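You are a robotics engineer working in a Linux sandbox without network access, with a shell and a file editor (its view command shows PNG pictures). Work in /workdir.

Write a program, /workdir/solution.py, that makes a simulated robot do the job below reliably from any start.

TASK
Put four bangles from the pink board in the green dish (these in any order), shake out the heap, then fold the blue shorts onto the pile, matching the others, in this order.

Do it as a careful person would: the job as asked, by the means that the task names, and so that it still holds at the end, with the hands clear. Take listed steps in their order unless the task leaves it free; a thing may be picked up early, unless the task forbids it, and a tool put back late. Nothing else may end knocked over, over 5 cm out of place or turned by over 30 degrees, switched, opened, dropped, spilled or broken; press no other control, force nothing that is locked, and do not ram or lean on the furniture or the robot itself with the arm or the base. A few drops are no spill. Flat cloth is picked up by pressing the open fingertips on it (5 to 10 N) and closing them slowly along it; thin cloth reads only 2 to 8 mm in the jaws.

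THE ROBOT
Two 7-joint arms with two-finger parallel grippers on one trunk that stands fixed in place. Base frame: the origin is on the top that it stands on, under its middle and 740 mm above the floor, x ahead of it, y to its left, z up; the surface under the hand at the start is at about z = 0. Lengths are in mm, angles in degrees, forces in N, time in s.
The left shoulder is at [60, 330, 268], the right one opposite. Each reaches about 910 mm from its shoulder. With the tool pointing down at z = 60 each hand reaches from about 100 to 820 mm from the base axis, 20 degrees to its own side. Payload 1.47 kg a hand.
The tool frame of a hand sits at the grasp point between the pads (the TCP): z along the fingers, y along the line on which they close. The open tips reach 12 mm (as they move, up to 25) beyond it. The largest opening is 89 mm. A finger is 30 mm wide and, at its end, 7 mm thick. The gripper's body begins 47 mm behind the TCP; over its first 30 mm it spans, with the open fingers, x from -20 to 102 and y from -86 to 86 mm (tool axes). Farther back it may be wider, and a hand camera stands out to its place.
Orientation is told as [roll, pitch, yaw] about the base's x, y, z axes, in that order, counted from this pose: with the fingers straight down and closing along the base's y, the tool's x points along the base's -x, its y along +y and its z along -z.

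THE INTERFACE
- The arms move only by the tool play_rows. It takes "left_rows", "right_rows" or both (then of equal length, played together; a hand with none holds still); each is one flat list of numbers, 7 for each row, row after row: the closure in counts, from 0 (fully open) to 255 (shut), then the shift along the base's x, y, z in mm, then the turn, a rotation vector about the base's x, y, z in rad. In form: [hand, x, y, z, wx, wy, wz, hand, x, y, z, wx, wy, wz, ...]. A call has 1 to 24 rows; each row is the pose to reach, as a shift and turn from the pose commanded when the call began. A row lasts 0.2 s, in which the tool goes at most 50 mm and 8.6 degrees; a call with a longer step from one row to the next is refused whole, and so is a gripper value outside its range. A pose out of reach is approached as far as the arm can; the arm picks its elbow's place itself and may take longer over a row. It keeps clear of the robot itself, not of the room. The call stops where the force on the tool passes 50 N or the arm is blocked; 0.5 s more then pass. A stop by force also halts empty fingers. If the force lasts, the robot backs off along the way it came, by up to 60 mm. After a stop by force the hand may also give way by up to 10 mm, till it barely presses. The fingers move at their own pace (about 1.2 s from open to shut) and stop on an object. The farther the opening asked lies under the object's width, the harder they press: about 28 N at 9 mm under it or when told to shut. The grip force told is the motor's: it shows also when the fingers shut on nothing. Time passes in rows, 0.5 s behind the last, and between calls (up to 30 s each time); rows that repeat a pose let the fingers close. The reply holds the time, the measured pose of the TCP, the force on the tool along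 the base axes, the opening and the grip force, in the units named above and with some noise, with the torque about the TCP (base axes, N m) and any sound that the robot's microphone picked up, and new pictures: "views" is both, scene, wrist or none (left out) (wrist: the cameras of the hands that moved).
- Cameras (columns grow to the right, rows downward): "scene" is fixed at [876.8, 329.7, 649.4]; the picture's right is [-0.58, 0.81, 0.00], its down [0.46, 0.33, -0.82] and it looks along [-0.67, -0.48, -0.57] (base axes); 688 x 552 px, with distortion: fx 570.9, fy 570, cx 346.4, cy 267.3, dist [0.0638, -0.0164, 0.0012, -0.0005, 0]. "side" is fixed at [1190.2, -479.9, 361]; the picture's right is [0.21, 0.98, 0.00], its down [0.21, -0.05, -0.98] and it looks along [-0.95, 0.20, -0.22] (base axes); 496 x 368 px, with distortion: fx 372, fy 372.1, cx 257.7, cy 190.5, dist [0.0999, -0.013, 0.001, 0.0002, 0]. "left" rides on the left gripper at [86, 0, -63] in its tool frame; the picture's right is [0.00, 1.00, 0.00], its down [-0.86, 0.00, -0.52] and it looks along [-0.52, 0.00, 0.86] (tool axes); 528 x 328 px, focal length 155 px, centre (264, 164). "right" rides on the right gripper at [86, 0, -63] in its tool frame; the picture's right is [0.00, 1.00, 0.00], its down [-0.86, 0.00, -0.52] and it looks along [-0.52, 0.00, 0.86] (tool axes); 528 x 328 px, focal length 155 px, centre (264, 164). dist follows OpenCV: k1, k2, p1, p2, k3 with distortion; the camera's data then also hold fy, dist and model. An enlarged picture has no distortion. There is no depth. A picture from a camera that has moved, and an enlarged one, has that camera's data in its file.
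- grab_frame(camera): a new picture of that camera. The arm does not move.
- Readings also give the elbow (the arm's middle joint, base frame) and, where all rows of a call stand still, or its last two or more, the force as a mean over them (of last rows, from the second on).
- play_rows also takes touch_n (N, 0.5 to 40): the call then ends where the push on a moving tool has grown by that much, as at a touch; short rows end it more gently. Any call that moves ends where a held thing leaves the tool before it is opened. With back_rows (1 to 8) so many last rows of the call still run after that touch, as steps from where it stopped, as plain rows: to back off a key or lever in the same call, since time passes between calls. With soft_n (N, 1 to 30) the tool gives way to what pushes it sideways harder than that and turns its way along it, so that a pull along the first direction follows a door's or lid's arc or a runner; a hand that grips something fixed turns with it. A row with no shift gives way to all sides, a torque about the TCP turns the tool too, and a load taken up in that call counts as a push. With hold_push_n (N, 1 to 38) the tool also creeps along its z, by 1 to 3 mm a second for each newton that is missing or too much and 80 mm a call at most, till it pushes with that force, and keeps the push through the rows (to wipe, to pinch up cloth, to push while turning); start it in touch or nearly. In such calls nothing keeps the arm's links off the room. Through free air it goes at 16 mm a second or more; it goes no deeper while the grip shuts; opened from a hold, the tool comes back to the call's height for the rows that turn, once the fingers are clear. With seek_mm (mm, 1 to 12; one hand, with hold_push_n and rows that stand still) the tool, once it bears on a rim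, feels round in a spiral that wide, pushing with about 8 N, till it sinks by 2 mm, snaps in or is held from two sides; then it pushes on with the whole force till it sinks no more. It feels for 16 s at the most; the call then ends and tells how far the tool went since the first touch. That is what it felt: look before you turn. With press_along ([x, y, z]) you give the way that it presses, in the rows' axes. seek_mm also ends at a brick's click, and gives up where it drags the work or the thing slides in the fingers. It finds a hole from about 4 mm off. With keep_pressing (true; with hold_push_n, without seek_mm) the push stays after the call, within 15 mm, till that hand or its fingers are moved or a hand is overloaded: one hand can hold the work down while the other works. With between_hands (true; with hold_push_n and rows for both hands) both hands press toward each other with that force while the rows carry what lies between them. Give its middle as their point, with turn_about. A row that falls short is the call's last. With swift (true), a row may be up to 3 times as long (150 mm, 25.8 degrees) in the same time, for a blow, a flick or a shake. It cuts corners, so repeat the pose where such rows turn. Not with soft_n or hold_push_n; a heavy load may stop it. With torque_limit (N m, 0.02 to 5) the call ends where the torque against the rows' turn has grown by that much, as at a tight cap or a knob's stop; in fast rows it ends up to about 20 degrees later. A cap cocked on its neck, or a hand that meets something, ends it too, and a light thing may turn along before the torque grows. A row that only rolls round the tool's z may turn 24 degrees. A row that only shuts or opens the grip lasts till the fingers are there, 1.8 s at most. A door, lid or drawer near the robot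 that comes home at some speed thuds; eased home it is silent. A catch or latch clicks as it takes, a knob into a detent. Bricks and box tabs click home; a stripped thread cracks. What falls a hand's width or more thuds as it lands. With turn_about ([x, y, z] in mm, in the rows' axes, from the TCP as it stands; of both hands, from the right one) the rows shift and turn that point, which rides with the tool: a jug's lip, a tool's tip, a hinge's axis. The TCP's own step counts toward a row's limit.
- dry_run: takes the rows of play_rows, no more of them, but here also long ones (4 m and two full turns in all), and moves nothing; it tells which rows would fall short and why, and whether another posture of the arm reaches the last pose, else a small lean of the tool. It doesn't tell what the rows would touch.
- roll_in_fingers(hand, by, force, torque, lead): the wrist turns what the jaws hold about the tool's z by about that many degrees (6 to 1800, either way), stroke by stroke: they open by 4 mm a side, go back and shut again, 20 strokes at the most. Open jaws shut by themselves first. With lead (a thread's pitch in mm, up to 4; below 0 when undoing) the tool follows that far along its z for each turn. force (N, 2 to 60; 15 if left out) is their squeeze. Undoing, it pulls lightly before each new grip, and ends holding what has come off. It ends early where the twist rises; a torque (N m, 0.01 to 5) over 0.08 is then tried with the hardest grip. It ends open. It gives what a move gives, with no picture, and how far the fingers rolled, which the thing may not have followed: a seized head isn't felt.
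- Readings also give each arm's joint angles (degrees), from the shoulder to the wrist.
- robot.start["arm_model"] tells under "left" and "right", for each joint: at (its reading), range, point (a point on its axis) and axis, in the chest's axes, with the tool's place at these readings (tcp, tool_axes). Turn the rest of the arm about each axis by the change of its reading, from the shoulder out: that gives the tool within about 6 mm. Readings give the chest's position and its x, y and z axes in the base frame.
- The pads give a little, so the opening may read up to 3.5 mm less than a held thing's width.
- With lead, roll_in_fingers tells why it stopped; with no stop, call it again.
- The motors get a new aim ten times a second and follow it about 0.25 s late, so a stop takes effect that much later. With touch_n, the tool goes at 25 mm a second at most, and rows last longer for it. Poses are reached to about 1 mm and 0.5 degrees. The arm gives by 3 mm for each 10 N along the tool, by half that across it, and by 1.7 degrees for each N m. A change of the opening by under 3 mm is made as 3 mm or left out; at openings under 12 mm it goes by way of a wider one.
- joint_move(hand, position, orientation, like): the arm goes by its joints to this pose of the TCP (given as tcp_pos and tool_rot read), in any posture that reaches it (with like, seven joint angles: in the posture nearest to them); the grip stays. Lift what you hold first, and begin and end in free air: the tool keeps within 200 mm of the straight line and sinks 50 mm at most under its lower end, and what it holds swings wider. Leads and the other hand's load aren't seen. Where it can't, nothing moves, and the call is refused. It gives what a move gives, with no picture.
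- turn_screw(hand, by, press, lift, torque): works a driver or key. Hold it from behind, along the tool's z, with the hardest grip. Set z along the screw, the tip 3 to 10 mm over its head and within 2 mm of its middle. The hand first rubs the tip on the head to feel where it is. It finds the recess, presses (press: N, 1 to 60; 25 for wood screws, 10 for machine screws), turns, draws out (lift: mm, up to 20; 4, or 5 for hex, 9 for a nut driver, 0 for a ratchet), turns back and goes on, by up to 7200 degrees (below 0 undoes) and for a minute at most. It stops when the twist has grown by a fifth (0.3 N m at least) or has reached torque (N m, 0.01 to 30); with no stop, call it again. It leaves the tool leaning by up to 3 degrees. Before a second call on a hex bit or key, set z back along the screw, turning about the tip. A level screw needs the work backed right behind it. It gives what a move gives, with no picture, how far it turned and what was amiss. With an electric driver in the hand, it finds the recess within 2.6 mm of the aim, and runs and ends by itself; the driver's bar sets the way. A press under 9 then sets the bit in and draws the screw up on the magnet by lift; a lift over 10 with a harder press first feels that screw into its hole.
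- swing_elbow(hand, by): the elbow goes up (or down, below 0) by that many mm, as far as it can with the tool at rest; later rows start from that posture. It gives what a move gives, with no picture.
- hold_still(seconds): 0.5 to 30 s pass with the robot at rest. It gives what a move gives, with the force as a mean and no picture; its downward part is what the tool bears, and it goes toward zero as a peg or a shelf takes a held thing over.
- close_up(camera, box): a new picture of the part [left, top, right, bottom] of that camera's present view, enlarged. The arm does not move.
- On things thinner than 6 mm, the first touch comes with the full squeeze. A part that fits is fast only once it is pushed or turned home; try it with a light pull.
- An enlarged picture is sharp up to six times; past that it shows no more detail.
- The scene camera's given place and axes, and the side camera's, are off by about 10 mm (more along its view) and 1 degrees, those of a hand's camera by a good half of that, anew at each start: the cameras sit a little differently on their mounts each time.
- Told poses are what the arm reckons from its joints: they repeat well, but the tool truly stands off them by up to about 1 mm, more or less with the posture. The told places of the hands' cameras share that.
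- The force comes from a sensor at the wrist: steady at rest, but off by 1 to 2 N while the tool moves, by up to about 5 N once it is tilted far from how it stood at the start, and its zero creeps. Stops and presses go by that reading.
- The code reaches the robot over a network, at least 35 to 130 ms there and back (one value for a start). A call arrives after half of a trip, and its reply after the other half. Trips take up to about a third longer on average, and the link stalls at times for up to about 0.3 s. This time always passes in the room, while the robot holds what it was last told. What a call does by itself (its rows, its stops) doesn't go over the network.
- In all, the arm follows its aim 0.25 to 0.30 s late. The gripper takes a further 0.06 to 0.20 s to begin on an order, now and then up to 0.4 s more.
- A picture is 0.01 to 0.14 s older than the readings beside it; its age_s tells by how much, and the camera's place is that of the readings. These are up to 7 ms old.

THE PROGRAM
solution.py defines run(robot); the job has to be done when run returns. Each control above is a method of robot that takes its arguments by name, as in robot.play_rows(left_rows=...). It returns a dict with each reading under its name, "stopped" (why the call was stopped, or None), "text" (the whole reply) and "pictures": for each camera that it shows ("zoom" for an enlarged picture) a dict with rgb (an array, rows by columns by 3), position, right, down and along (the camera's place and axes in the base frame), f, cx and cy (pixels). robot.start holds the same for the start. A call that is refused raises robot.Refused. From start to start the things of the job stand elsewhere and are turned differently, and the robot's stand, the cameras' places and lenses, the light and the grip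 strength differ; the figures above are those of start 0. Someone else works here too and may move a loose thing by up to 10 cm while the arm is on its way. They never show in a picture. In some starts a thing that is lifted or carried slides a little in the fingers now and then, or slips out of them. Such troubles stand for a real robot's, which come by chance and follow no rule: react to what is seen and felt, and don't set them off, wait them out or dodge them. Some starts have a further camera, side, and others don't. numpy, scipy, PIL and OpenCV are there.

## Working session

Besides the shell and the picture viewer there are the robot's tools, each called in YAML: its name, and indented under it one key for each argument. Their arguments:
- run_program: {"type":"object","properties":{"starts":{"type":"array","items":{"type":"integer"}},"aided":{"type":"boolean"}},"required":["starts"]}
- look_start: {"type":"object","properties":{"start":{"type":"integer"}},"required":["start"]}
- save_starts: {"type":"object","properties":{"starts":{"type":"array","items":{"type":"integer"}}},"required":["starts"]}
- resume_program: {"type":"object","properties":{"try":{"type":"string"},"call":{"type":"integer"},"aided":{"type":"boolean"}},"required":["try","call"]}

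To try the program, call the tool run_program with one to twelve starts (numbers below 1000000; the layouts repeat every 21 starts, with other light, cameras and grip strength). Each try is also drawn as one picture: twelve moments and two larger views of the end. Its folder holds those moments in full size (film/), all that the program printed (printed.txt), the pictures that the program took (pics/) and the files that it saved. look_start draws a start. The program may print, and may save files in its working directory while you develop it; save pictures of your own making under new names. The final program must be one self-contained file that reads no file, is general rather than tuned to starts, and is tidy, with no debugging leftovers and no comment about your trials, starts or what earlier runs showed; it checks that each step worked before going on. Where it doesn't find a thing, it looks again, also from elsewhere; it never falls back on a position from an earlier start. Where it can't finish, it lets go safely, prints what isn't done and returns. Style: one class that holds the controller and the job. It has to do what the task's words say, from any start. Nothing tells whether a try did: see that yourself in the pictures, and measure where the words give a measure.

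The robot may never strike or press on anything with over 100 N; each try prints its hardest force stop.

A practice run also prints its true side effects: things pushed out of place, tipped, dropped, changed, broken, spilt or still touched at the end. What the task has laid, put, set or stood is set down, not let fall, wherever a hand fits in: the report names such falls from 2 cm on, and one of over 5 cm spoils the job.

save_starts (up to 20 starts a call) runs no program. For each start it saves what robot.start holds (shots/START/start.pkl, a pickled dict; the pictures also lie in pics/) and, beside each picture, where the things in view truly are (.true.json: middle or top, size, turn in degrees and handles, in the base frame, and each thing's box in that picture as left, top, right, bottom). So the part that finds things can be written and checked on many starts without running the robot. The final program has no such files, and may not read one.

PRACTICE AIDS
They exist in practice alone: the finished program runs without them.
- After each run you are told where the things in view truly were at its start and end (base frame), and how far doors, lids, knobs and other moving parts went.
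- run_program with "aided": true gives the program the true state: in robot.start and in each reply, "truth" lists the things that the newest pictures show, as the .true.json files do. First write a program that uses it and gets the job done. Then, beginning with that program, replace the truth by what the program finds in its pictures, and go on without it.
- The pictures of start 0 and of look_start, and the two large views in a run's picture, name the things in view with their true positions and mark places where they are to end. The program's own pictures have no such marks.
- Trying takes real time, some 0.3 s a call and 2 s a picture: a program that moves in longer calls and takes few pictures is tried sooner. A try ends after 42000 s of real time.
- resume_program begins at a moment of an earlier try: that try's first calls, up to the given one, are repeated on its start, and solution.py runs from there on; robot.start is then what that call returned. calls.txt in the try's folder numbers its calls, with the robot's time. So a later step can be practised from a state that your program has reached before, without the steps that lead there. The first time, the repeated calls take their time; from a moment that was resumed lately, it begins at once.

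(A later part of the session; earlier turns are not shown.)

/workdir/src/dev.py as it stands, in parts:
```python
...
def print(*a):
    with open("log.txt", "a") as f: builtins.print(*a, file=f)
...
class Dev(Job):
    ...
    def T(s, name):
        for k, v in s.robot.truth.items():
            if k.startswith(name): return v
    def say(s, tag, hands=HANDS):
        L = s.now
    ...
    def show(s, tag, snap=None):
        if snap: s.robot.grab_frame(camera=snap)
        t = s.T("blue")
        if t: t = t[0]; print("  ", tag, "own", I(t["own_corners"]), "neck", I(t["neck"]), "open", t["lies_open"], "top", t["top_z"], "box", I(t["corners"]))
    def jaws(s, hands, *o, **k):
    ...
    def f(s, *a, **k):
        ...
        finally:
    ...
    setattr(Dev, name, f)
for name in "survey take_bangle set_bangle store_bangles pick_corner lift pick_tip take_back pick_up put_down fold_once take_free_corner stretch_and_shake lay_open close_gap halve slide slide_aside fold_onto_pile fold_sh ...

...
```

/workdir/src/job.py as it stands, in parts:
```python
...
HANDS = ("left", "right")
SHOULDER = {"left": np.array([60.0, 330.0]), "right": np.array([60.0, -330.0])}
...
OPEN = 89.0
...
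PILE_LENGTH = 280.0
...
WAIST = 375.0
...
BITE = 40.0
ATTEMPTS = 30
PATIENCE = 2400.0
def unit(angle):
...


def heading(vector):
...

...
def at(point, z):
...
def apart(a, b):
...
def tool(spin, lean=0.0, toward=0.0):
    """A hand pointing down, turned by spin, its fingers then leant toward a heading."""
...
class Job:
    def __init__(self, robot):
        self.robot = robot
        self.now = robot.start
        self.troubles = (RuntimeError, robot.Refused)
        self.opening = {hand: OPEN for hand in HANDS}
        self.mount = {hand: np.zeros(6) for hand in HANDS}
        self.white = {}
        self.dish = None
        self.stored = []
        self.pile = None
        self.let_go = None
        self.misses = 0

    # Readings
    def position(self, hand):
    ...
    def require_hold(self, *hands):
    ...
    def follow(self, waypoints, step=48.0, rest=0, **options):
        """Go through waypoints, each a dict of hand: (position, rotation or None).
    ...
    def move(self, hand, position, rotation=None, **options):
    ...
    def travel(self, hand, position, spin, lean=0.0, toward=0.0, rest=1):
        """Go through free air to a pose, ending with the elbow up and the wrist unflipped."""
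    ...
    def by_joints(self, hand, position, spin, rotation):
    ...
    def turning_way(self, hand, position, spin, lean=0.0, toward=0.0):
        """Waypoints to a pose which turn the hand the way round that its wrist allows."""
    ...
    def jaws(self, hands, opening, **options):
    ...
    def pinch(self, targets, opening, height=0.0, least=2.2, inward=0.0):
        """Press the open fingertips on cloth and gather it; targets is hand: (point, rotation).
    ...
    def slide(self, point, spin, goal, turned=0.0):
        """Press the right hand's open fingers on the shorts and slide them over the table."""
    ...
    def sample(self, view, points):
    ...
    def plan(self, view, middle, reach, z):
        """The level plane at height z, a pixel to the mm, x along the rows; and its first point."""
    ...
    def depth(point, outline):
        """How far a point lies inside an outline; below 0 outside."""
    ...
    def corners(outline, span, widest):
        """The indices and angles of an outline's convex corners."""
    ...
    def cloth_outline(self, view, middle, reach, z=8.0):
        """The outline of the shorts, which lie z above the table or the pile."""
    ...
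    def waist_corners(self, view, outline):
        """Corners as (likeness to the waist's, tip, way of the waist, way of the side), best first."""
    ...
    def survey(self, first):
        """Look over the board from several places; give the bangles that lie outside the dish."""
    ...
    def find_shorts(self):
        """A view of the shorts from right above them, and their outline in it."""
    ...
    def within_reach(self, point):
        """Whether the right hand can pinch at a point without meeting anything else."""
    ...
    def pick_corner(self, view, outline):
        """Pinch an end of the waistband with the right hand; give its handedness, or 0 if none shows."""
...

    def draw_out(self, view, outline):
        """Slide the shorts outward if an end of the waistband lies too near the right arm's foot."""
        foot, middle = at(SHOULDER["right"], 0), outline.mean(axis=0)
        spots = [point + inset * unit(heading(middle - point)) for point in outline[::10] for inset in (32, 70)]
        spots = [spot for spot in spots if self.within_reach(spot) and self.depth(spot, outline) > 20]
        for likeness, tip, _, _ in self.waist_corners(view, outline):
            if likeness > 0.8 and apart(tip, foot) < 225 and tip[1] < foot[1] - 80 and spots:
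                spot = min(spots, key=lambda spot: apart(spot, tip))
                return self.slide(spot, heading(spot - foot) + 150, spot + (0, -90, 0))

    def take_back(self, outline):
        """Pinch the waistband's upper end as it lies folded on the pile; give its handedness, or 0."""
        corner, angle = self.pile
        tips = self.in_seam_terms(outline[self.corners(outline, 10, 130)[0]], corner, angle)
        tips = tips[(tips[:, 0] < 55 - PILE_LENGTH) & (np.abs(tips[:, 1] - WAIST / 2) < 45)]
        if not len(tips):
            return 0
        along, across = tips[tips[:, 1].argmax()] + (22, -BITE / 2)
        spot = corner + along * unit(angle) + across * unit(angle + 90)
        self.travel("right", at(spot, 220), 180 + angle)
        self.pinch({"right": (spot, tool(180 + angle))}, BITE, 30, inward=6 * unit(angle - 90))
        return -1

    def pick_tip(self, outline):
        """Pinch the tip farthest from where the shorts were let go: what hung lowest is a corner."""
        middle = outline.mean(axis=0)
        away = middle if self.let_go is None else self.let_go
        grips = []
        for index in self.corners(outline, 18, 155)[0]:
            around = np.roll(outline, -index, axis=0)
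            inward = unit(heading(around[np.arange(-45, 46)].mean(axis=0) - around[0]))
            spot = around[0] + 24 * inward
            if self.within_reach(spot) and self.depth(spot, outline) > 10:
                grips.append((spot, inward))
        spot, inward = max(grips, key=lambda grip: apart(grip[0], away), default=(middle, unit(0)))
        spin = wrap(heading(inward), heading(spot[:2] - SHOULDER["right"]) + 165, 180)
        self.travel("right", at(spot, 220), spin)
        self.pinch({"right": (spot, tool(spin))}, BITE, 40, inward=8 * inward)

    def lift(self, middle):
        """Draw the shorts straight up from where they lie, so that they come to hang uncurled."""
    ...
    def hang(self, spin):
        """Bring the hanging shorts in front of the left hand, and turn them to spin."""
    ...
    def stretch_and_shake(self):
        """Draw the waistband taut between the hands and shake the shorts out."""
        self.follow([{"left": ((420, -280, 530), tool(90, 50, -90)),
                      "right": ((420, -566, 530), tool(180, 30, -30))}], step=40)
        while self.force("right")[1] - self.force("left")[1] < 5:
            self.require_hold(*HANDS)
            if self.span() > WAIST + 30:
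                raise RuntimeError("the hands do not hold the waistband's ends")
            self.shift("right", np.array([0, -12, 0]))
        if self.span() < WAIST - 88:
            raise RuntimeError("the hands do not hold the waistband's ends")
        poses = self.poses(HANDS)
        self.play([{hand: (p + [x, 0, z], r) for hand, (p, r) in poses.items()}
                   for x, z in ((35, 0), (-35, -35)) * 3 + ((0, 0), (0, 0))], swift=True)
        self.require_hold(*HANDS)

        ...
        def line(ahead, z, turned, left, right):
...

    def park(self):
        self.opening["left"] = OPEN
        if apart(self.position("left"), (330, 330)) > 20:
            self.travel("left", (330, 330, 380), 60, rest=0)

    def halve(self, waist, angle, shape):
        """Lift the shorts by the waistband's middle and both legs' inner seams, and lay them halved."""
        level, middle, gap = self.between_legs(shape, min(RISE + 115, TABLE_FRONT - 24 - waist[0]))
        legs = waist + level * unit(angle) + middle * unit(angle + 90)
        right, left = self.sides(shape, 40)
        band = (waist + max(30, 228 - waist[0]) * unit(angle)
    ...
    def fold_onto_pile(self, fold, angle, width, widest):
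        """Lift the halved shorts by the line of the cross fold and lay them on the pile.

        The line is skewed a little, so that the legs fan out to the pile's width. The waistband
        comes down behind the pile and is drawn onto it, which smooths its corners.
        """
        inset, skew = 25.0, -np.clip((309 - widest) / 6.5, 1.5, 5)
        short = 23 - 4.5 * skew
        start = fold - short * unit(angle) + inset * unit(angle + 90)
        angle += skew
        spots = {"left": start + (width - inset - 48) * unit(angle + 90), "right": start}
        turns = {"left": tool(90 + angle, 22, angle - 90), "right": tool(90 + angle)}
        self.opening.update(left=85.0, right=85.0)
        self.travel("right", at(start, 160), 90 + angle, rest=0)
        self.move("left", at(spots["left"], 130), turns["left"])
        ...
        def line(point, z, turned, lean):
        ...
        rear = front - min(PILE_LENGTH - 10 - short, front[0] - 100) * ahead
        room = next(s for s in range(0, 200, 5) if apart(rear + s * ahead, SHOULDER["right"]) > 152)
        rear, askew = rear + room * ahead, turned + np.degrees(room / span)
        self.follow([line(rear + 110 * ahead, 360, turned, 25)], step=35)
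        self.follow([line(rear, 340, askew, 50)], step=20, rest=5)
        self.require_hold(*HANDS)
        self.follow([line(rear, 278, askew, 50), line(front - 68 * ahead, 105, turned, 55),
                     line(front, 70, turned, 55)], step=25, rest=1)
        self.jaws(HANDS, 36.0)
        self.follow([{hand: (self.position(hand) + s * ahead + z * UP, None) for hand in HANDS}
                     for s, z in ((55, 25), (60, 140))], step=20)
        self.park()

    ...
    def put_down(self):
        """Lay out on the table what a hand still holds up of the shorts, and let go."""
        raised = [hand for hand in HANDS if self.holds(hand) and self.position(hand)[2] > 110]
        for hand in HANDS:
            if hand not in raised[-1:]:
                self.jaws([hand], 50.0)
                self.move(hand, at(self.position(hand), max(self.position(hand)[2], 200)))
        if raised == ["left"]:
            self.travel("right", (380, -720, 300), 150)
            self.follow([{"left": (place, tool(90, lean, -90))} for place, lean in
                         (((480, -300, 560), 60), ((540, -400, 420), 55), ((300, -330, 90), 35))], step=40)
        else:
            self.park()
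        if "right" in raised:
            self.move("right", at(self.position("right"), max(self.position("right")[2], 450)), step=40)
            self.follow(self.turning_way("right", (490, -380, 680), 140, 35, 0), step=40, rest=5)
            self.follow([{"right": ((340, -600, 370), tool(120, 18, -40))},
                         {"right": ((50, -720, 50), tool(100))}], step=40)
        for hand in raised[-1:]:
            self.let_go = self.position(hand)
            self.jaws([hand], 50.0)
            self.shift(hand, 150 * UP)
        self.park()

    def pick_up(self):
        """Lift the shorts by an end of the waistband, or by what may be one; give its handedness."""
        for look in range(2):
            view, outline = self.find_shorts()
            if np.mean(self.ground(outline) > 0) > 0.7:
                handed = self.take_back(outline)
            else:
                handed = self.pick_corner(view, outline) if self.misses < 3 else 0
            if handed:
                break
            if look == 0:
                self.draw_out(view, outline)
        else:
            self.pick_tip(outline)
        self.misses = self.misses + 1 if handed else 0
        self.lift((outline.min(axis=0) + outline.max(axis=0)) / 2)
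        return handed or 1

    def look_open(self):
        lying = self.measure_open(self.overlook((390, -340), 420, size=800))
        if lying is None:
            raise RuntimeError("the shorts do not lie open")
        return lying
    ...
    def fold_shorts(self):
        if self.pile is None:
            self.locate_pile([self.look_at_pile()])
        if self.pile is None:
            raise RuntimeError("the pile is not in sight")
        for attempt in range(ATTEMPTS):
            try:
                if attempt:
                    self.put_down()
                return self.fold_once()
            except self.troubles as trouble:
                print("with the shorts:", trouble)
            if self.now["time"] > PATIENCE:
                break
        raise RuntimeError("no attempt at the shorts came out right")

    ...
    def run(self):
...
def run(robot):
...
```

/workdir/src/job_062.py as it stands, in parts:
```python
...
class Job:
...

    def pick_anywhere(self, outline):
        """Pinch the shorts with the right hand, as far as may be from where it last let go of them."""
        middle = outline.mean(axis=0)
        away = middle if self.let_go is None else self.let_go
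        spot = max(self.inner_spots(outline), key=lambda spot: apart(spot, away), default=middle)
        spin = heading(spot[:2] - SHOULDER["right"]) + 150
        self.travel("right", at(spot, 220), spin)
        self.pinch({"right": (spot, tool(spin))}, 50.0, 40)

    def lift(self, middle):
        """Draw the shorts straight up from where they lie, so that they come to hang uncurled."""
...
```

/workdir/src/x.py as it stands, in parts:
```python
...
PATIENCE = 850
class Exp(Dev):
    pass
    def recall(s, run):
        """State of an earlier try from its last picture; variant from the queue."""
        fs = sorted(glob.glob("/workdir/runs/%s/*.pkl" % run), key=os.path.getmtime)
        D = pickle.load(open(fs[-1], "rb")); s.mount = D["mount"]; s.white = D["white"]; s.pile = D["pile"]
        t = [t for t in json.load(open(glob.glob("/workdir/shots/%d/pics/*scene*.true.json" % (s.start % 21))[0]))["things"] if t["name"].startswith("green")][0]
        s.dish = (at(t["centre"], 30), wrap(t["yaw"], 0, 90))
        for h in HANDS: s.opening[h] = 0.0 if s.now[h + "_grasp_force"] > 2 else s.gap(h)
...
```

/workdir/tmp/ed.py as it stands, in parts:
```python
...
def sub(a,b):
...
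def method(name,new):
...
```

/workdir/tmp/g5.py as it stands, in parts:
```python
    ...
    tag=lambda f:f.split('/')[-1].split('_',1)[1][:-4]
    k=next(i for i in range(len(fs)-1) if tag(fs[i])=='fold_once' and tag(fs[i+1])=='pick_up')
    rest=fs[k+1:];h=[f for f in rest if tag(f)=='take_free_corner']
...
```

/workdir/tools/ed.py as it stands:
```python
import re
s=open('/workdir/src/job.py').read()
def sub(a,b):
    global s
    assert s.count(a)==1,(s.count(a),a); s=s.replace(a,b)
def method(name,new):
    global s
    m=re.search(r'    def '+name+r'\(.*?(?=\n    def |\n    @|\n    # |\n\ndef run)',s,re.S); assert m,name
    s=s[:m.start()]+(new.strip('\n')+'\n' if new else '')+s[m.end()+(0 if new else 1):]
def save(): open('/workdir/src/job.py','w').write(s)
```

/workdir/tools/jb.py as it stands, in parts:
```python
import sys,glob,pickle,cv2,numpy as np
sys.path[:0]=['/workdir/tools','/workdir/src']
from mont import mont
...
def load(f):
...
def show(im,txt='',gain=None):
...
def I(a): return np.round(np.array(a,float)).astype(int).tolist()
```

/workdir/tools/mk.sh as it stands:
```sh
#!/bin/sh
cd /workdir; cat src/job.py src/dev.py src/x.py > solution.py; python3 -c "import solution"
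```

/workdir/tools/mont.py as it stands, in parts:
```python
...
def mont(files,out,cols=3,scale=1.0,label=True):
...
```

View /workdir/tmp/a.png

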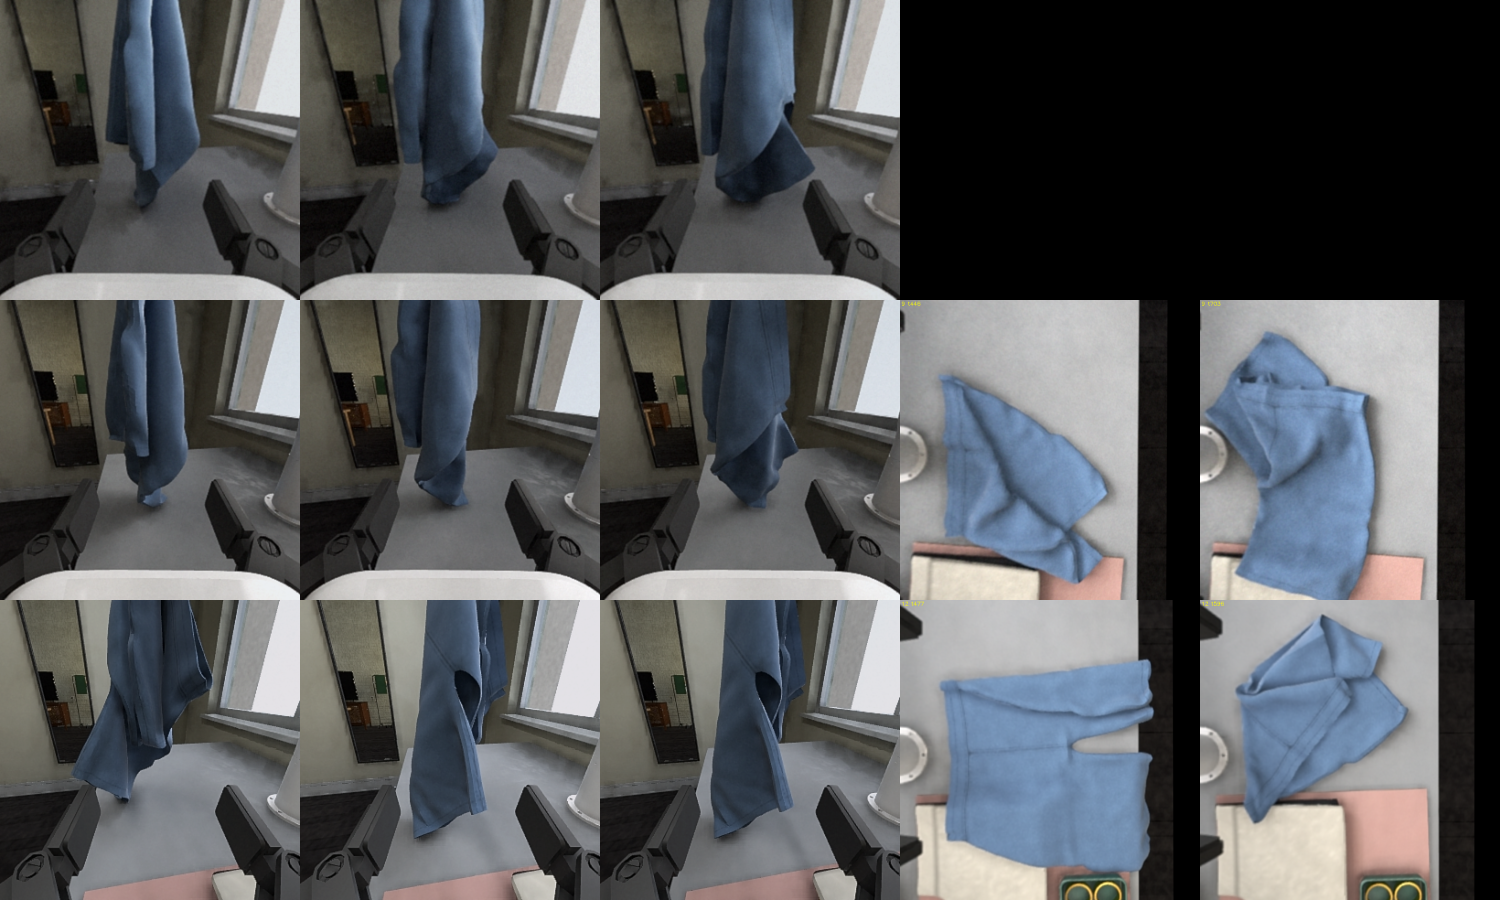

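```bash
cd /workdir; python3 tmp/f9.py 052 062 063 2>&1 | sed 's/, /,/g' | cut -c1-150; grep -l "forearm" runs/063_*/log.txt; grep -A1 "STOP.*left hand.*forearm" runs/063_*/log.txt | grep -v STOP | cut -c1-170
```

```text
052 21 [164,-332,0],7,[[195,191],[288,228]] gap 38 ['6.9','6.4','6.4','6.0','6.0','5.3'] ['6.9'] [-7,274,292] [-5,276,295] -3
052 22 [165,-336,0],6,[[189,191],[291,230]] gap 53 ['10.4'] ['7.2'] [-6,272,288] [-6,269,290] -9
052 25 [170,-332,0],6,[[194,188],[289,211]] gap 41 ['5.5'] ['7.9'] [-5,261,284] [-3,261,281] -12
052 27 [165,-329,0],7,[[193,192],[289,223]] gap 43 ['9.6'] ['6.1','4.9'] [-7,268,287] [-5,262,274] -3
052 31 [168,-340,0],6,[[188,193],[291,216]] gap 51 ['6.3'] ['8.1'] [-6,266,282] [-7,270,288] -14
052 32 [178,-331,0],-1,[[182,187],[224,271]] gap 55 ['7.6'] ['5.5'] [-4,268,289] [-8,267,284] -14
052 33 [174,-332,0],3,[[190,176],[288,231]] gap 51 ['7.2'] ['8.3'] [-4,266,291] [-5,271,292] -4
052 34 [160,-332,0],7,[[191,193],[289,220]] gap 38 ['8.4'] ['4.8'] [-6,262,284] [-3,265,281] -11
052 36 [172,-327,0],4,[[195,181],[285,257]] gap 37 ['6.3','6.6','5.6'] ['4.9'] [-4,266,291] [-3,271,291] -8
052 37 [160,-339,0],8,[[190,191],[292,222]] gap 50 ['7.5'] ['7.2'] [-4,263,276] [-1,264,282] -10
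052 38 [176,-331,0],-2,[[177,184],[264,286]] gap 35 ['7.7'] ['4.8'] [-3,259,272] [-9,262,276] 0
062 39 [182,-330,0],-5,[[180,187],[238,282]] gap 45 ['8.4'] ['9.6'] [-3,268,283] [-6,263,275] -18
062 40 [165,-333,0],7,[[193,201],[289,225]] gap 45 ['7.2'] ['6.0','4.8'] [-5,257,279] [-5,268,289] -15
062 44 [194,-333,0],-6,[[182,187],[217,286]] gap 47 ['11.5'] ['13.2'] [-4,277,291] [-9,269,286] -13
062 45 [169,-333,0],-3,[[173,208],[264,290]] gap 38 ['7.2','6.9','6.9','6.9','6.9','6.9','6.9'] ['4.8'] [-6,270,287] [-6,272,285] -15
062 47 [175,-338,0],-2,[[178,199],[273,289]] gap 48 ['6.5'] ['8.0'] [-3,246,260] [-8,254,270] -32
062 48 [164,-340,0],7,[[190,191],[289,261]] gap 39 ['8.5'] ['4.8'] [-5,267,277] [-6,268,282] -13
062 49 [175,-335,0],-3,[[173,202],[217,293]] gap 53 ['9.9'] ['6.9'] [-3,253,268] [-9,262,276] -12
062 50 [167,-314,0],7,[[204,177],[288,229]] gap 30 ['6.5','6.5','6.5','6.5','6.5','6.5','6.5'] ['5.1'] [-3,259,282] [-2,267,279] -15
062 51 [183,-341,0],-3,[[175,198],[272,284]] gap 45 ['7.2'] ['7.6','6.5','4.7'] [-4,266,280] [-11,261,275] -14
062 53 [169,-322,0],5,[[197,181],[289,259]] gap 39 ['6.8','6.8','6.8','6.8','6.8','6.8','6.5'] ['6.8','4.9'] [-4,263,279] [-4,271,284] -6
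062 55 [156,-329,0],9,[[196,195],[288,208]] gap 32 ['7.2'] ['8.0'] [-5,256,284] [-2,269,282] -17
062 56 [170,-324,0],5,[[193,181],[288,264]] gap 45 ['6.8','6.8','6.8','6.8','6.8','6.8','6.8'] ['7.6'] [-6,269,288] [-6,274,286] -8
063 0 [161,-328,0],7,[[194,193],[285,240]] gap 37 ['8.1','7.6','5.3'] ['6.9','6.0','4.8'] [-7,273,298] [-4,278,294] -15
063 12 [183,-321,0],0,[[195,178],[251,267]] gap 45 ['8.0','7.6','6.8'] ['7.2'] [-3,262,282] [-8,264,279] -20
063 3 [176,-341,0],-1,[[174,208],[270,286]] gap 51 ['6.8'] ['8.4'] [-6,265,280] [-8,272,279] -4
063 5 [170,-346,0],4,[[180,200],[283,243]] gap 59 ['7.0'] ['7.4'] [-6,278,289] [-4,289,298] 0
063 7 [178,-335,0],-1,[[177,199],[267,289]] gap 44 ['7.2'] ['10.8'] [-6,267,282] [-6,273,283] 0
063 9 [171,-333,0],-1,[[179,206],[274,295]] gap 45 ['7.9','7.3'] ['7.3'] [-4,258,274] [-4,265,281] -11
runs/063_start2/log.txt
runs/063_start9/log.txt
runs/063_start2/log.txt-take_free_corner #136 t=205 | l p[394, -172, 221] f[1, -1, 0] g88.7/0 q[149, -113, -90, 132, 19, -9, -128] | r p[420, -420, 631] f[0, 0, -3] g6.8/
--
runs/063_start9/log.txt-take_free_corner #500 t=820 | l p[397, -171, 221] f[-1, 0, 0] g88.9/0 q[149, -113, -89, 132, 24, -9, -133] | r p[420, -420, 630] f[0, 0, -4] g3.3/
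```

View /workdir/tmp/a.png

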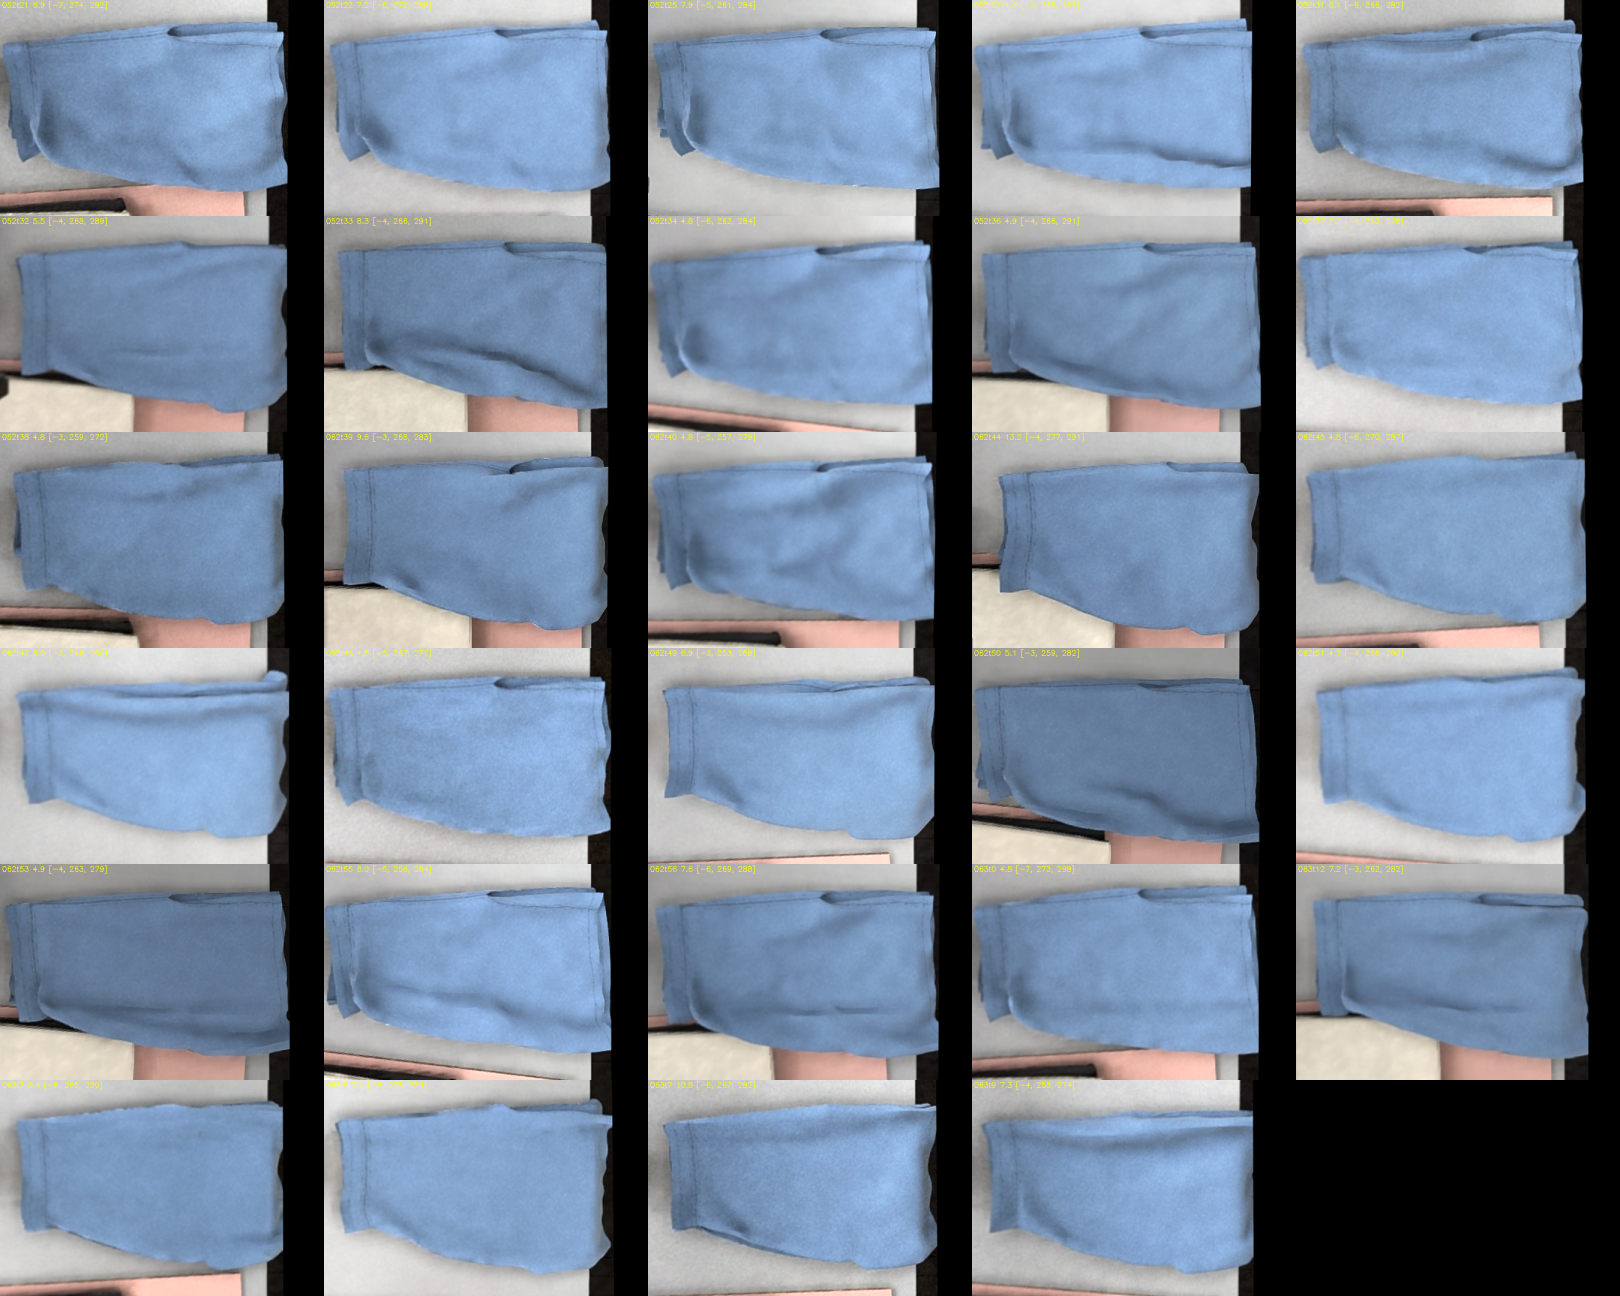

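```bash
cd /workdir; cat > tmp/g6.py <<'E'
import sys;sys.path[:0]=['/workdir/tools']
from jb import *
# first centred view after each failed lay
out=[]
for d in sorted(glob.glob(f'runs/{sys.argv[1]}_start*')):
    fs=sorted(glob.glob(d+'/*.pkl'),key=lambda f:int(f.split('/')[-1].split('_')[0]))
    tag=lambda f:f.split('/')[-1].split('_',1)[1][:-4]
    for i in range(2,len(fs)-6):
        if tag(fs[i])=='take_free_corner' and tag(fs[i+1]) in('fold_once','') and tag(fs[i+3])=='pick_up':
            k=i+3
            while tag(fs[k+1])=='pick_up' and k<i+7: k+=1
            j,v,t,D=load(fs[k])
            if v['focal']<170: j,v,t,D=load(fs[k-1])
            o=j.cloth_outline(v,(350,-350),520);im,first=j.plan(v,(370,-370),310,8);im=show(im,d[-2:]+' %d'%k)
            for s,tip,al,dn in j.waist_corners(v,o)[:4]:
                if s>-1.5: cv2.line(im,I(tip[:2]-first),I((tip+35*al)[:2]-first),(0,255,255),2);cv2.putText(im,'%.1f'%s,I((tip+25*al-22*dn)[:2]-first),0,.8,(0,0,255),2)
            for c in t['own_corners'][2:]: cv2.circle(im,I(np.array(c[:2])-first),7,(0,255,0),2)
            out.append(cv2.resize(im,(300,300),interpolation=cv2.INTER_AREA))
mont(out[:20],'tmp/a.png',5)
E
python3 tmp/g6.py 063; python3 tmp/g4.py 063 0 3 5 7 9 12 | cut -c1-90
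```

```text
0 t156 W1:21 [the fold does not match the]
    back(g8.5) t412 [stopped in row 10 (right han]
    t441 W2:121 [the waistband's other end wa]
    t537 W2:108 [the waistband's other end wa]
    tip(g4.4) t636 H2:37 [the waistband's other end wa]
    tip(g4.4) t730 W1:85 [the waistband's other end wa]
    tip(g2.3) t854 H2:53 [the waistband's other end wa]
   
3 t132 W1:33 [the fold does not match the]
    back(g9.9) t399 W2:17 [the waistband's other end wa]
    tip(g2.9) t562 H1:103 [the waistband's other end wa]
    tip(g4.4) t665 W2:127 [the shorts do not lie open]
    tip(g4.8) t793 H1:147 [the shorts do not lie open]
   
5 t137 W1:21 [the fold does not match the]
    back(g8.2) t407 W2:27 [the waistband's other end wa]
    tip(g3.1) t501 H1:30 [the waistband's other end wa]
    tip(g6.2) t599 H2:168 [the waistband's other end wa]
    tip(g3.1) t782 H1:128 [the waistband's other end wa]
    tip(g2.7) t938 H2:37 [the waistband's other end wa]
   
7 t140 W1:31 [the fold does not match the]
    back(g6.4) t431 W2:18 [the waistband's other end wa]
    tip(g10.4) t527 [stopped in row 6 (right hand]
    tip(g2.4) t585 H2:27 [the waistband's other end wa]
    tip(g2.8) t684 W1:86 [a pose is out of reach]
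    [a pose is out of reach]
    [a pose is out of reach]
    [a pose is out of reach]
    [a pose is out of reach]
    [a pose is out of reach]
    [a pose is out of reach]
    [a pose is out of reach]
    [a pose is out of reach]
    [a pose is out of reach]
    [a pose is out of reach]
    [a pose is out of reach]
    [a pose is out of reach]
    [a pose is out of reach]
   
9 t127 W1:22 [the fold does not match the]
    back(g9.7) t372 W2:16 [the shorts do not lie open]
    tip(g2.4) t514 H1:37 [the waistband's other end wa]
    tip(g7.9) t612 W2:99 [the shorts do not lie open]
    tip(g5.3) t807 [stopped in row 4 (left hand)]
    tip(g5.9) t878 H2:136 [the waistband's other end wa]
   
12 t152 W1:21 [the fold does not match the]
    back(g9.9) t386 W2:20 [the shorts do not lie open]
    tip(g4.2) t524 W1:274 [the shorts do not lie open]
    tip(g2.7) t634 H1:32 [the waistband's other end wa]
    tip(g4.9) t738 H2:159 [stopped in row 1 (left hand)]
    tip(g3.4) t909 H1:21 [the waistband's other end wa]
   
```

View /workdir/tmp/a.png

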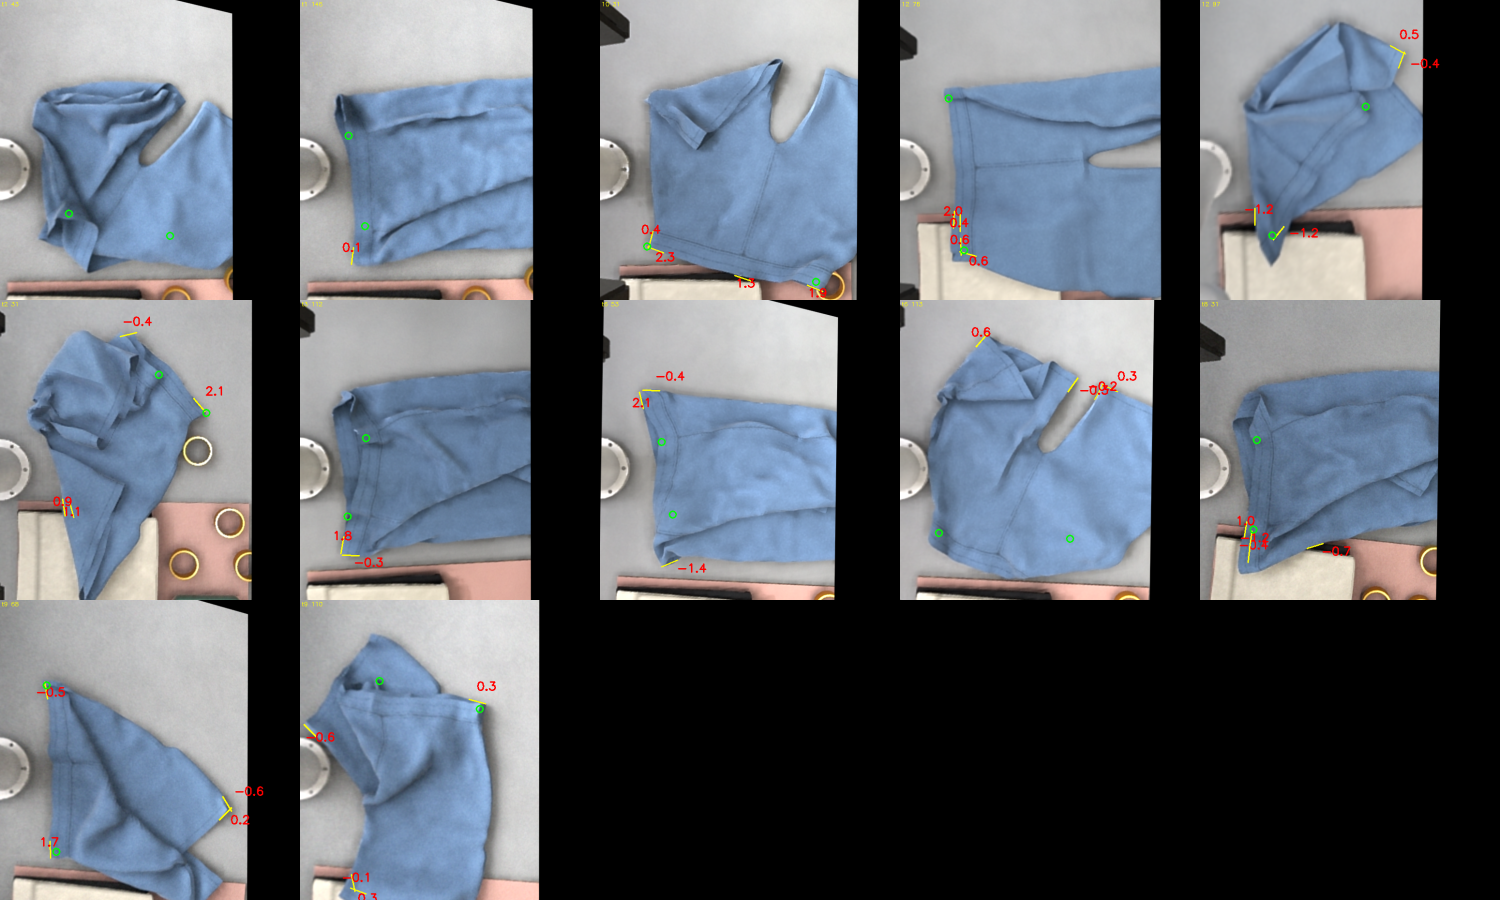

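```bash
cd /workdir; grep -m1 -B5 -A4 "out of reach" runs/063_start7/log.txt | cut -c1-250; cat > tmp/g7.py <<'E'
import sys;sys.path[:0]=['/workdir/tools']
from jb import *
fs=sorted(glob.glob('runs/063_start12/*.pkl'),key=lambda f:int(f.split('/')[-1].split('_')[0]))
j,v,t,D=load(fs[76]);o=j.cloth_outline(v,(350,-350),520);print(t['own_corners'])
for i,a in zip(*j.corners(o,18,150)): print(I(o[i]),int(a),[round(float(j.sample(v,np.array([[o[i]+d]])).mean()),2) for d in ([-14,20,0],[20,-14,0])])
im,first=j.plan(v,(190,-500),100,8);im=show(im)
for p in o[::3]: cv2.circle(im,I(p[:2]-first),0,(0,255,255))
cv2.imwrite('tmp/a.png',cv2.resize(im,None,fx=2,fy=2))
E
python3 tmp/g7.py; grep -h -A1 "STOP.*right hand.*left the tool" runs/063_*/log.txt | grep -v "STOP\|^--" | sed -E 's/\| l p[^|]*//; s/q\[.*//'
```

```text
  shut #472 t=775 | l p[382, -323, 315] f[0, 0, 0] g2.0/28 q[39, 30, 22, 108, 155, 63, -172]
take_free_corner #472 t=775 | l p[382, -323, 315] f[0, 0, 0] g2.0/28 q[39, 30, 22, 108, 155, 63, -172] | r p[420, -420, 630] f[0, 0, -4] g2.4/28 q[-40, -17, 12, 72, 15, 102, 159]
stretch_and_shake #482 t=787 | l p[373, -307, 364] f[-1, -1, 0] g2.0/28 q[39, 17, 24, 103, 136, 30, -150] | r p[386, -565, 560] f[0, 1, -3] g2.4/28 q[-155, -53, 33, 89, 79, 131, 162]
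lay_open #484 t=789 | l p[430, -284, 370] f[0, -5, 2] g2.0/28 q[37, 18, 22, 98, 128, 22, -144] | r p[413, -559, 550] f[0, 3, -5] g2.4/28 q[-163, -61, 30, 91, 91, 138, 175]
fold_once #484 t=789 | l p[430, -284, 370] f[0, -5, 2] g2.0/28 q[37, 18, 22, 98, 128, 22, -144] | r p[413, -559, 550] f[0, 3, -5] g2.4/28 q[-163, -61, 30, 91, 91, 138, 175]
with the shorts: a pose is out of reach
  opening #484 t=789 | l p[430, -284, 370] f[0, -5, 2] g2.0/28 q[37, 18, 22, 98, 128, 22, -144]
  joint_move left [37, 18, 22, 98, 128, 22, -144] -> [0, -39, 0, 126, 0, 93, -120] None
put_down #491 t=800 | l p[331, 330, 380] f[0, 0, 0] g88.8/0 q[0, -39, 0, 126, 0, 93, -120] | r p[413, -560, 550] f[0, -1, -3] g2.4/28 q[-163, -61, 30, 91, 91, 138, 175]
with the shorts: a pose is out of reach
[[624.0, -89.0, -45.0], [625.0, -455.0, 18.0], [160.0, -477.0, 26.0], [192.0, -163.0, 56.0]]
[151, -492, 0] 94 [0.93, 0.92]
[166, -220, 0] 99 [1.05, 0.71]
[189, -155, 0] 102 [1.16, 0.71]
[403, -81, 0] 132 [1.04, 0.7]
[599, -68, 0] 100 [0.68, 0.0]
[598, -334, 0] 94 [0.81, 0.0]
[599, -404, 0] 116 [0.84, 0.0]
[599, -541, 0] 87 [0.88, 0.0]
take_free_corner #256 t=415 | r p[420, -420, 631] f[0, 1, 0] g0.0/0 
take_free_corner #79 t=124 | r p[419, -420, 631] f[0, 0, 0] g0.0/23 
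put_down #229 t=377 | r p[466, -394, 664] f[-1, 0, 0] g0.0/23 
lift #553 t=993 | r p[351, -570, 420] f[0, 0, -1] g0.0/22 
take_free_corner #324 t=529 | r p[362, -493, 627] f[0, -1, 0] g0.0/18 
take_free_corner #434 t=769 | r p[420, -420, 630] f[0, 0, 0] g0.0/22 
```

```bash
cd /workdir; cp src/job.py src/job_063.py; cat > tmp/e.py <<'E'
import sys;sys.path[:0]=['/workdir/tools']
from ed import *
sub("ATTEMPTS = 30","ATTEMPTS = 14")
sub("        self.let_go = None\n        self.misses","        self.let_go = None\n        self.laid_end = None\n        self.misses")
method("draw_out",'''
    def draw_out(self, view, outline):
        """Slide the shorts outward if an end of the waistband lies too near the right arm's foot."""
        foot, spots = at(SHOULDER["right"], 0), self.inner_spots(outline)
        for likeness, tip, _, _ in self.waist_corners(view, outline):
            if likeness > 0.8 and apart(tip, foot) < 225 and tip[1] < foot[1] - 80 and spots:
                spot = min(spots, key=lambda spot: apart(spot, tip))
                return self.slide(spot, heading(spot - foot) + 150, spot + (0, -90, 0))

    def inner_spots(self, outline):
        """Places a little inside the outline of the shorts which the right hand can reach."""
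        middle = outline.mean(axis=0)
        spots = [point + inset * unit(heading(middle - point)) for point in outline[::10] for inset in (32, 70)]
        return [spot for spot in spots if self.within_reach(spot) and self.depth(spot, outline) > 20]
''')
method("take_back",'''
    def take_back(self, outline):
        """Pinch the waistband's end where it was last laid; give its handedness, or 0 if it is not there."""
        (place, angle, handed), self.laid_end = self.laid_end, None
        inward = unit(angle + handed * 90)
        tips = [tip for tip in outline[self.corners(outline, 10, 130)[0]] if apart(tip, place) < 50]
        if not tips:
            return 0
        spot = min(tips, key=lambda tip: tip @ inward) + 22 * unit(angle) + (16 + 4 * handed) * inward
        lean = np.clip((240 - apart(spot, SHOULDER["right"])) / 2.5, 0, 25)
        self.travel("right", at(spot, 200), 180 + angle, lean, 180 + angle)
        self.pinch({"right": (spot, tool(180 + angle, lean, 180 + angle))}, BITE, 30, inward=6 * inward)
        return handed
''')
method("pick_tip",'''
    def pick_anywhere(self, outline):
        """Pinch the shorts with the right hand, as far as may be from where it last let go of them."""
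        middle = outline.mean(axis=0)
        away = middle if self.let_go is None else self.let_go
        spot = max(self.inner_spots(outline), key=lambda spot: apart(spot, away), default=middle)
        spin = heading(spot[:2] - SHOULDER["right"]) + 150
        self.travel("right", at(spot, 220), spin)
        self.pinch({"right": (spot, tool(spin))}, 50.0, 40)
''')
method("pick_up",'''
    def pick_up(self):
        """Lift the shorts by an end of the waistband, laying them out anew till one shows."""
        while self.now["time"] < PATIENCE:
            for look in range(2):
                view, outline = self.find_shorts()
                middle = (outline.min(axis=0) + outline.max(axis=0)) / 2
                if self.misses >= 3:
                    break
                handed = (self.laid_end and self.take_back(outline)) or self.pick_corner(view, outline)
                if handed:
                    self.let_go, self.misses = None, self.misses + 1
                    self.lift(middle)
                    return handed
                if look == 0:
                    self.draw_out(view, outline)
            self.laid_end, self.misses = None, 0
            self.pick_anywhere(outline)
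            self.lift(middle)
            self.put_down()
        raise RuntimeError("no end of the waistband shows")
''')
sub('''        self.require_hold(*HANDS)
        self.jaws(HANDS, 50.0)
''','''        self.require_hold(*HANDS)
        self.laid_end = end + (-25, -15, 0), angle, 1
        self.jaws(HANDS, 50.0)
''')
sub('''        self.misses = 0
        self.halve(*lying)''','''        self.laid_end, self.misses = None, 0
        self.halve(*lying)''')
sub('''        self.jaws(HANDS, 36.0)
''','''        self.laid_end = corner + (10 - PILE_LENGTH) * ahead + WAIST / 2 * unit(angle + 90), angle, -1
        self.jaws(HANDS, 36.0)
''')
sub('''            self.follow(self.turning_way("right", (490, -380, 680), 140, 35, 0), step=40, rest=5)
            self.follow([{"right": ((340, -600, 370), tool(120, 18, -40))},
                         {"right": ((50, -720, 50), tool(100))}], step=40)
''','''            self.travel("right", (480, -400, 660), 170, 35, 0)
            self.move("right", (655, -380, 615), tool(170, 55, 0), step=35, rest=4)
            self.follow([{"right": (place, tool(*turn))} for place, turn in (
                ((690, -380, 200), (170, 35, 0)), ((400, -570, 110), (135, 10, -30)), ((-10, -730, 50), (95,)))],
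                step=40)
''')
method("park",'''
    def park(self):
        """Put the left hand out of the way, in the posture from which its elbow stays clear."""
        place = (330, 330, 380)
        self.opening["left"] = OPEN
        if apart(self.position("left"), place) > 20:
            self.travel("left", place, 60, rest=0)
        if abs(self.now["left_joint angles"][2]) > 18:
            self.by_joints("left", place, 60, tool(60))
''')
sub("np.clip((309 - widest) / 6.5, 1.5, 5)","np.clip((310 - widest) / 6.2, 1.5, 6.5)")
sub('''                print("with the shorts:", trouble)
            if self.now["time"] > PATIENCE:
                break
''','''                print("with the shorts:", trouble)
            if self.now["time"] > PATIENCE:
                break
''')
save()
E
python3 tmp/e.py
grep -h -m1 "^store_bangles" runs/062_*/log.txt runs/052_*/log.txt | grep -o "l p[^|]*" | grep -o "q\[.*" | sort | uniq -c | sort -rn | head -30
sed -i 's/lift pick_tip take_back/lift pick_anywhere take_back/' src/dev.py
```

```text
      2 q[2, -39, -1, 125, -1, 94, -119] 
      2 q[18, -40, -11, 125, -7, 94, -111] 
      2 q[12, -39, -7, 125, -4, 94, -114] 
      2 q[10, -39, -6, 125, -4, 94, -115] 
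      1 q[8, -39, -5, 125, -3, 94, -116] 
      1 q[5, -39, -3, 126, -2, 94, -118] 
      1 q[4, -39, -3, 126, -2, 94, -118] 
      1 q[4, -39, -2, 125, -2, 93, -118] 
      1 q[29, -42, -17, 125, -11, 95, -105] 
      1 q[27, -42, -16, 125, -11, 95, -106] 
      1 q[22, -41, -13, 126, -9, 94, -109] 
      1 q[22, -40, -13, 125, -8, 94, -109] 
      1 q[2, -39, -1, 126, -1, 93, -119] 
      1 q[19, -40, -12, 125, -7, 94, -110] 
      1 q[18, -40, -11, 126, -7, 94, -111] 
      1 q[14, -40, -9, 125, -5, 94, -113] 
      1 q[14, -40, -8, 125, -5, 94, -113] 
      1 q[11, -39, -6, 125, -4, 94, -115] 
      1 q[10, -39, -6, 126, -4, 94, -115] 
      1 q[10, -39, -6, 126, -4, 93, -115] 
```

```bash
cd /workdir; sed -i 's/self.now\["left_joint angles"\]\[2\]) > 18/self.now["left_joint angles"][2]) > 10/' src/job.py
cp src/x0.py src/x.py; cat >> src/x.py <<'E'
        if s.start in (3, 5, 9, 12, 7):
            s.reject = True
            return super().run()
        s.toss = True
        s.view("left"); s.park(); s.survey(True)
        globals()["PATIENCE"] = 640
        view, outline = s.find_shorts(); m = (outline.min(axis=0) + outline.max(axis=0)) / 2
        p = m + [20, 30 - s.start * 4, 0]; spin = heading(p[:2] - SHOULDER["right"]) + 150
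        s.travel("right", at(p, 220), spin); s.pinch({"right": (p, tool(spin))}, 50.0, 60); s.lift(m); s.hang(140)
        s.jaws(["right"], 50.0); s.say("DROPPED")
        while s.now["time"] < 640:
            try:
                s.put_down(); s.pick_up()
            except s.troubles as t: print("with the shorts:", t)
    toss = False
    def pick_corner(s, view, outline):
        if not s.toss: return super().pick_corner(view, outline)
        s.looks = getattr(s, "looks", 0) + 1
        C = np.array(s.T("blue")[0]["own_corners"])
        print("LOOK", [(round(float(c[0]), 1), "HHWW"[int(np.argmin([apart(c[1], x) for x in C]))] + str(int(min(apart(c[1], x) for x in C)))) for c in s.waist_corners(view, outline)[:3]])
        s.misses = 3
        return 0
    def pick_up(s):
        if not s.toss: return super().pick_up()
        view, outline = s.find_shorts(); s.pick_corner(view, outline)
        s.pick_anywhere(outline); s.lift((outline.min(axis=0) + outline.max(axis=0)) / 2)
    def measure_folded(s, view):
        r = super().measure_folded(view)
        if s.reject: s.reject = False; return None
        globals()["PATIENCE"] = 0
        return r
E
sed -i 's/^class Exp(Dev):/PATIENCE = 620\nclass Exp(Dev):/' src/x.py; sh tools/mk.sh
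```

```text
(no output)
```

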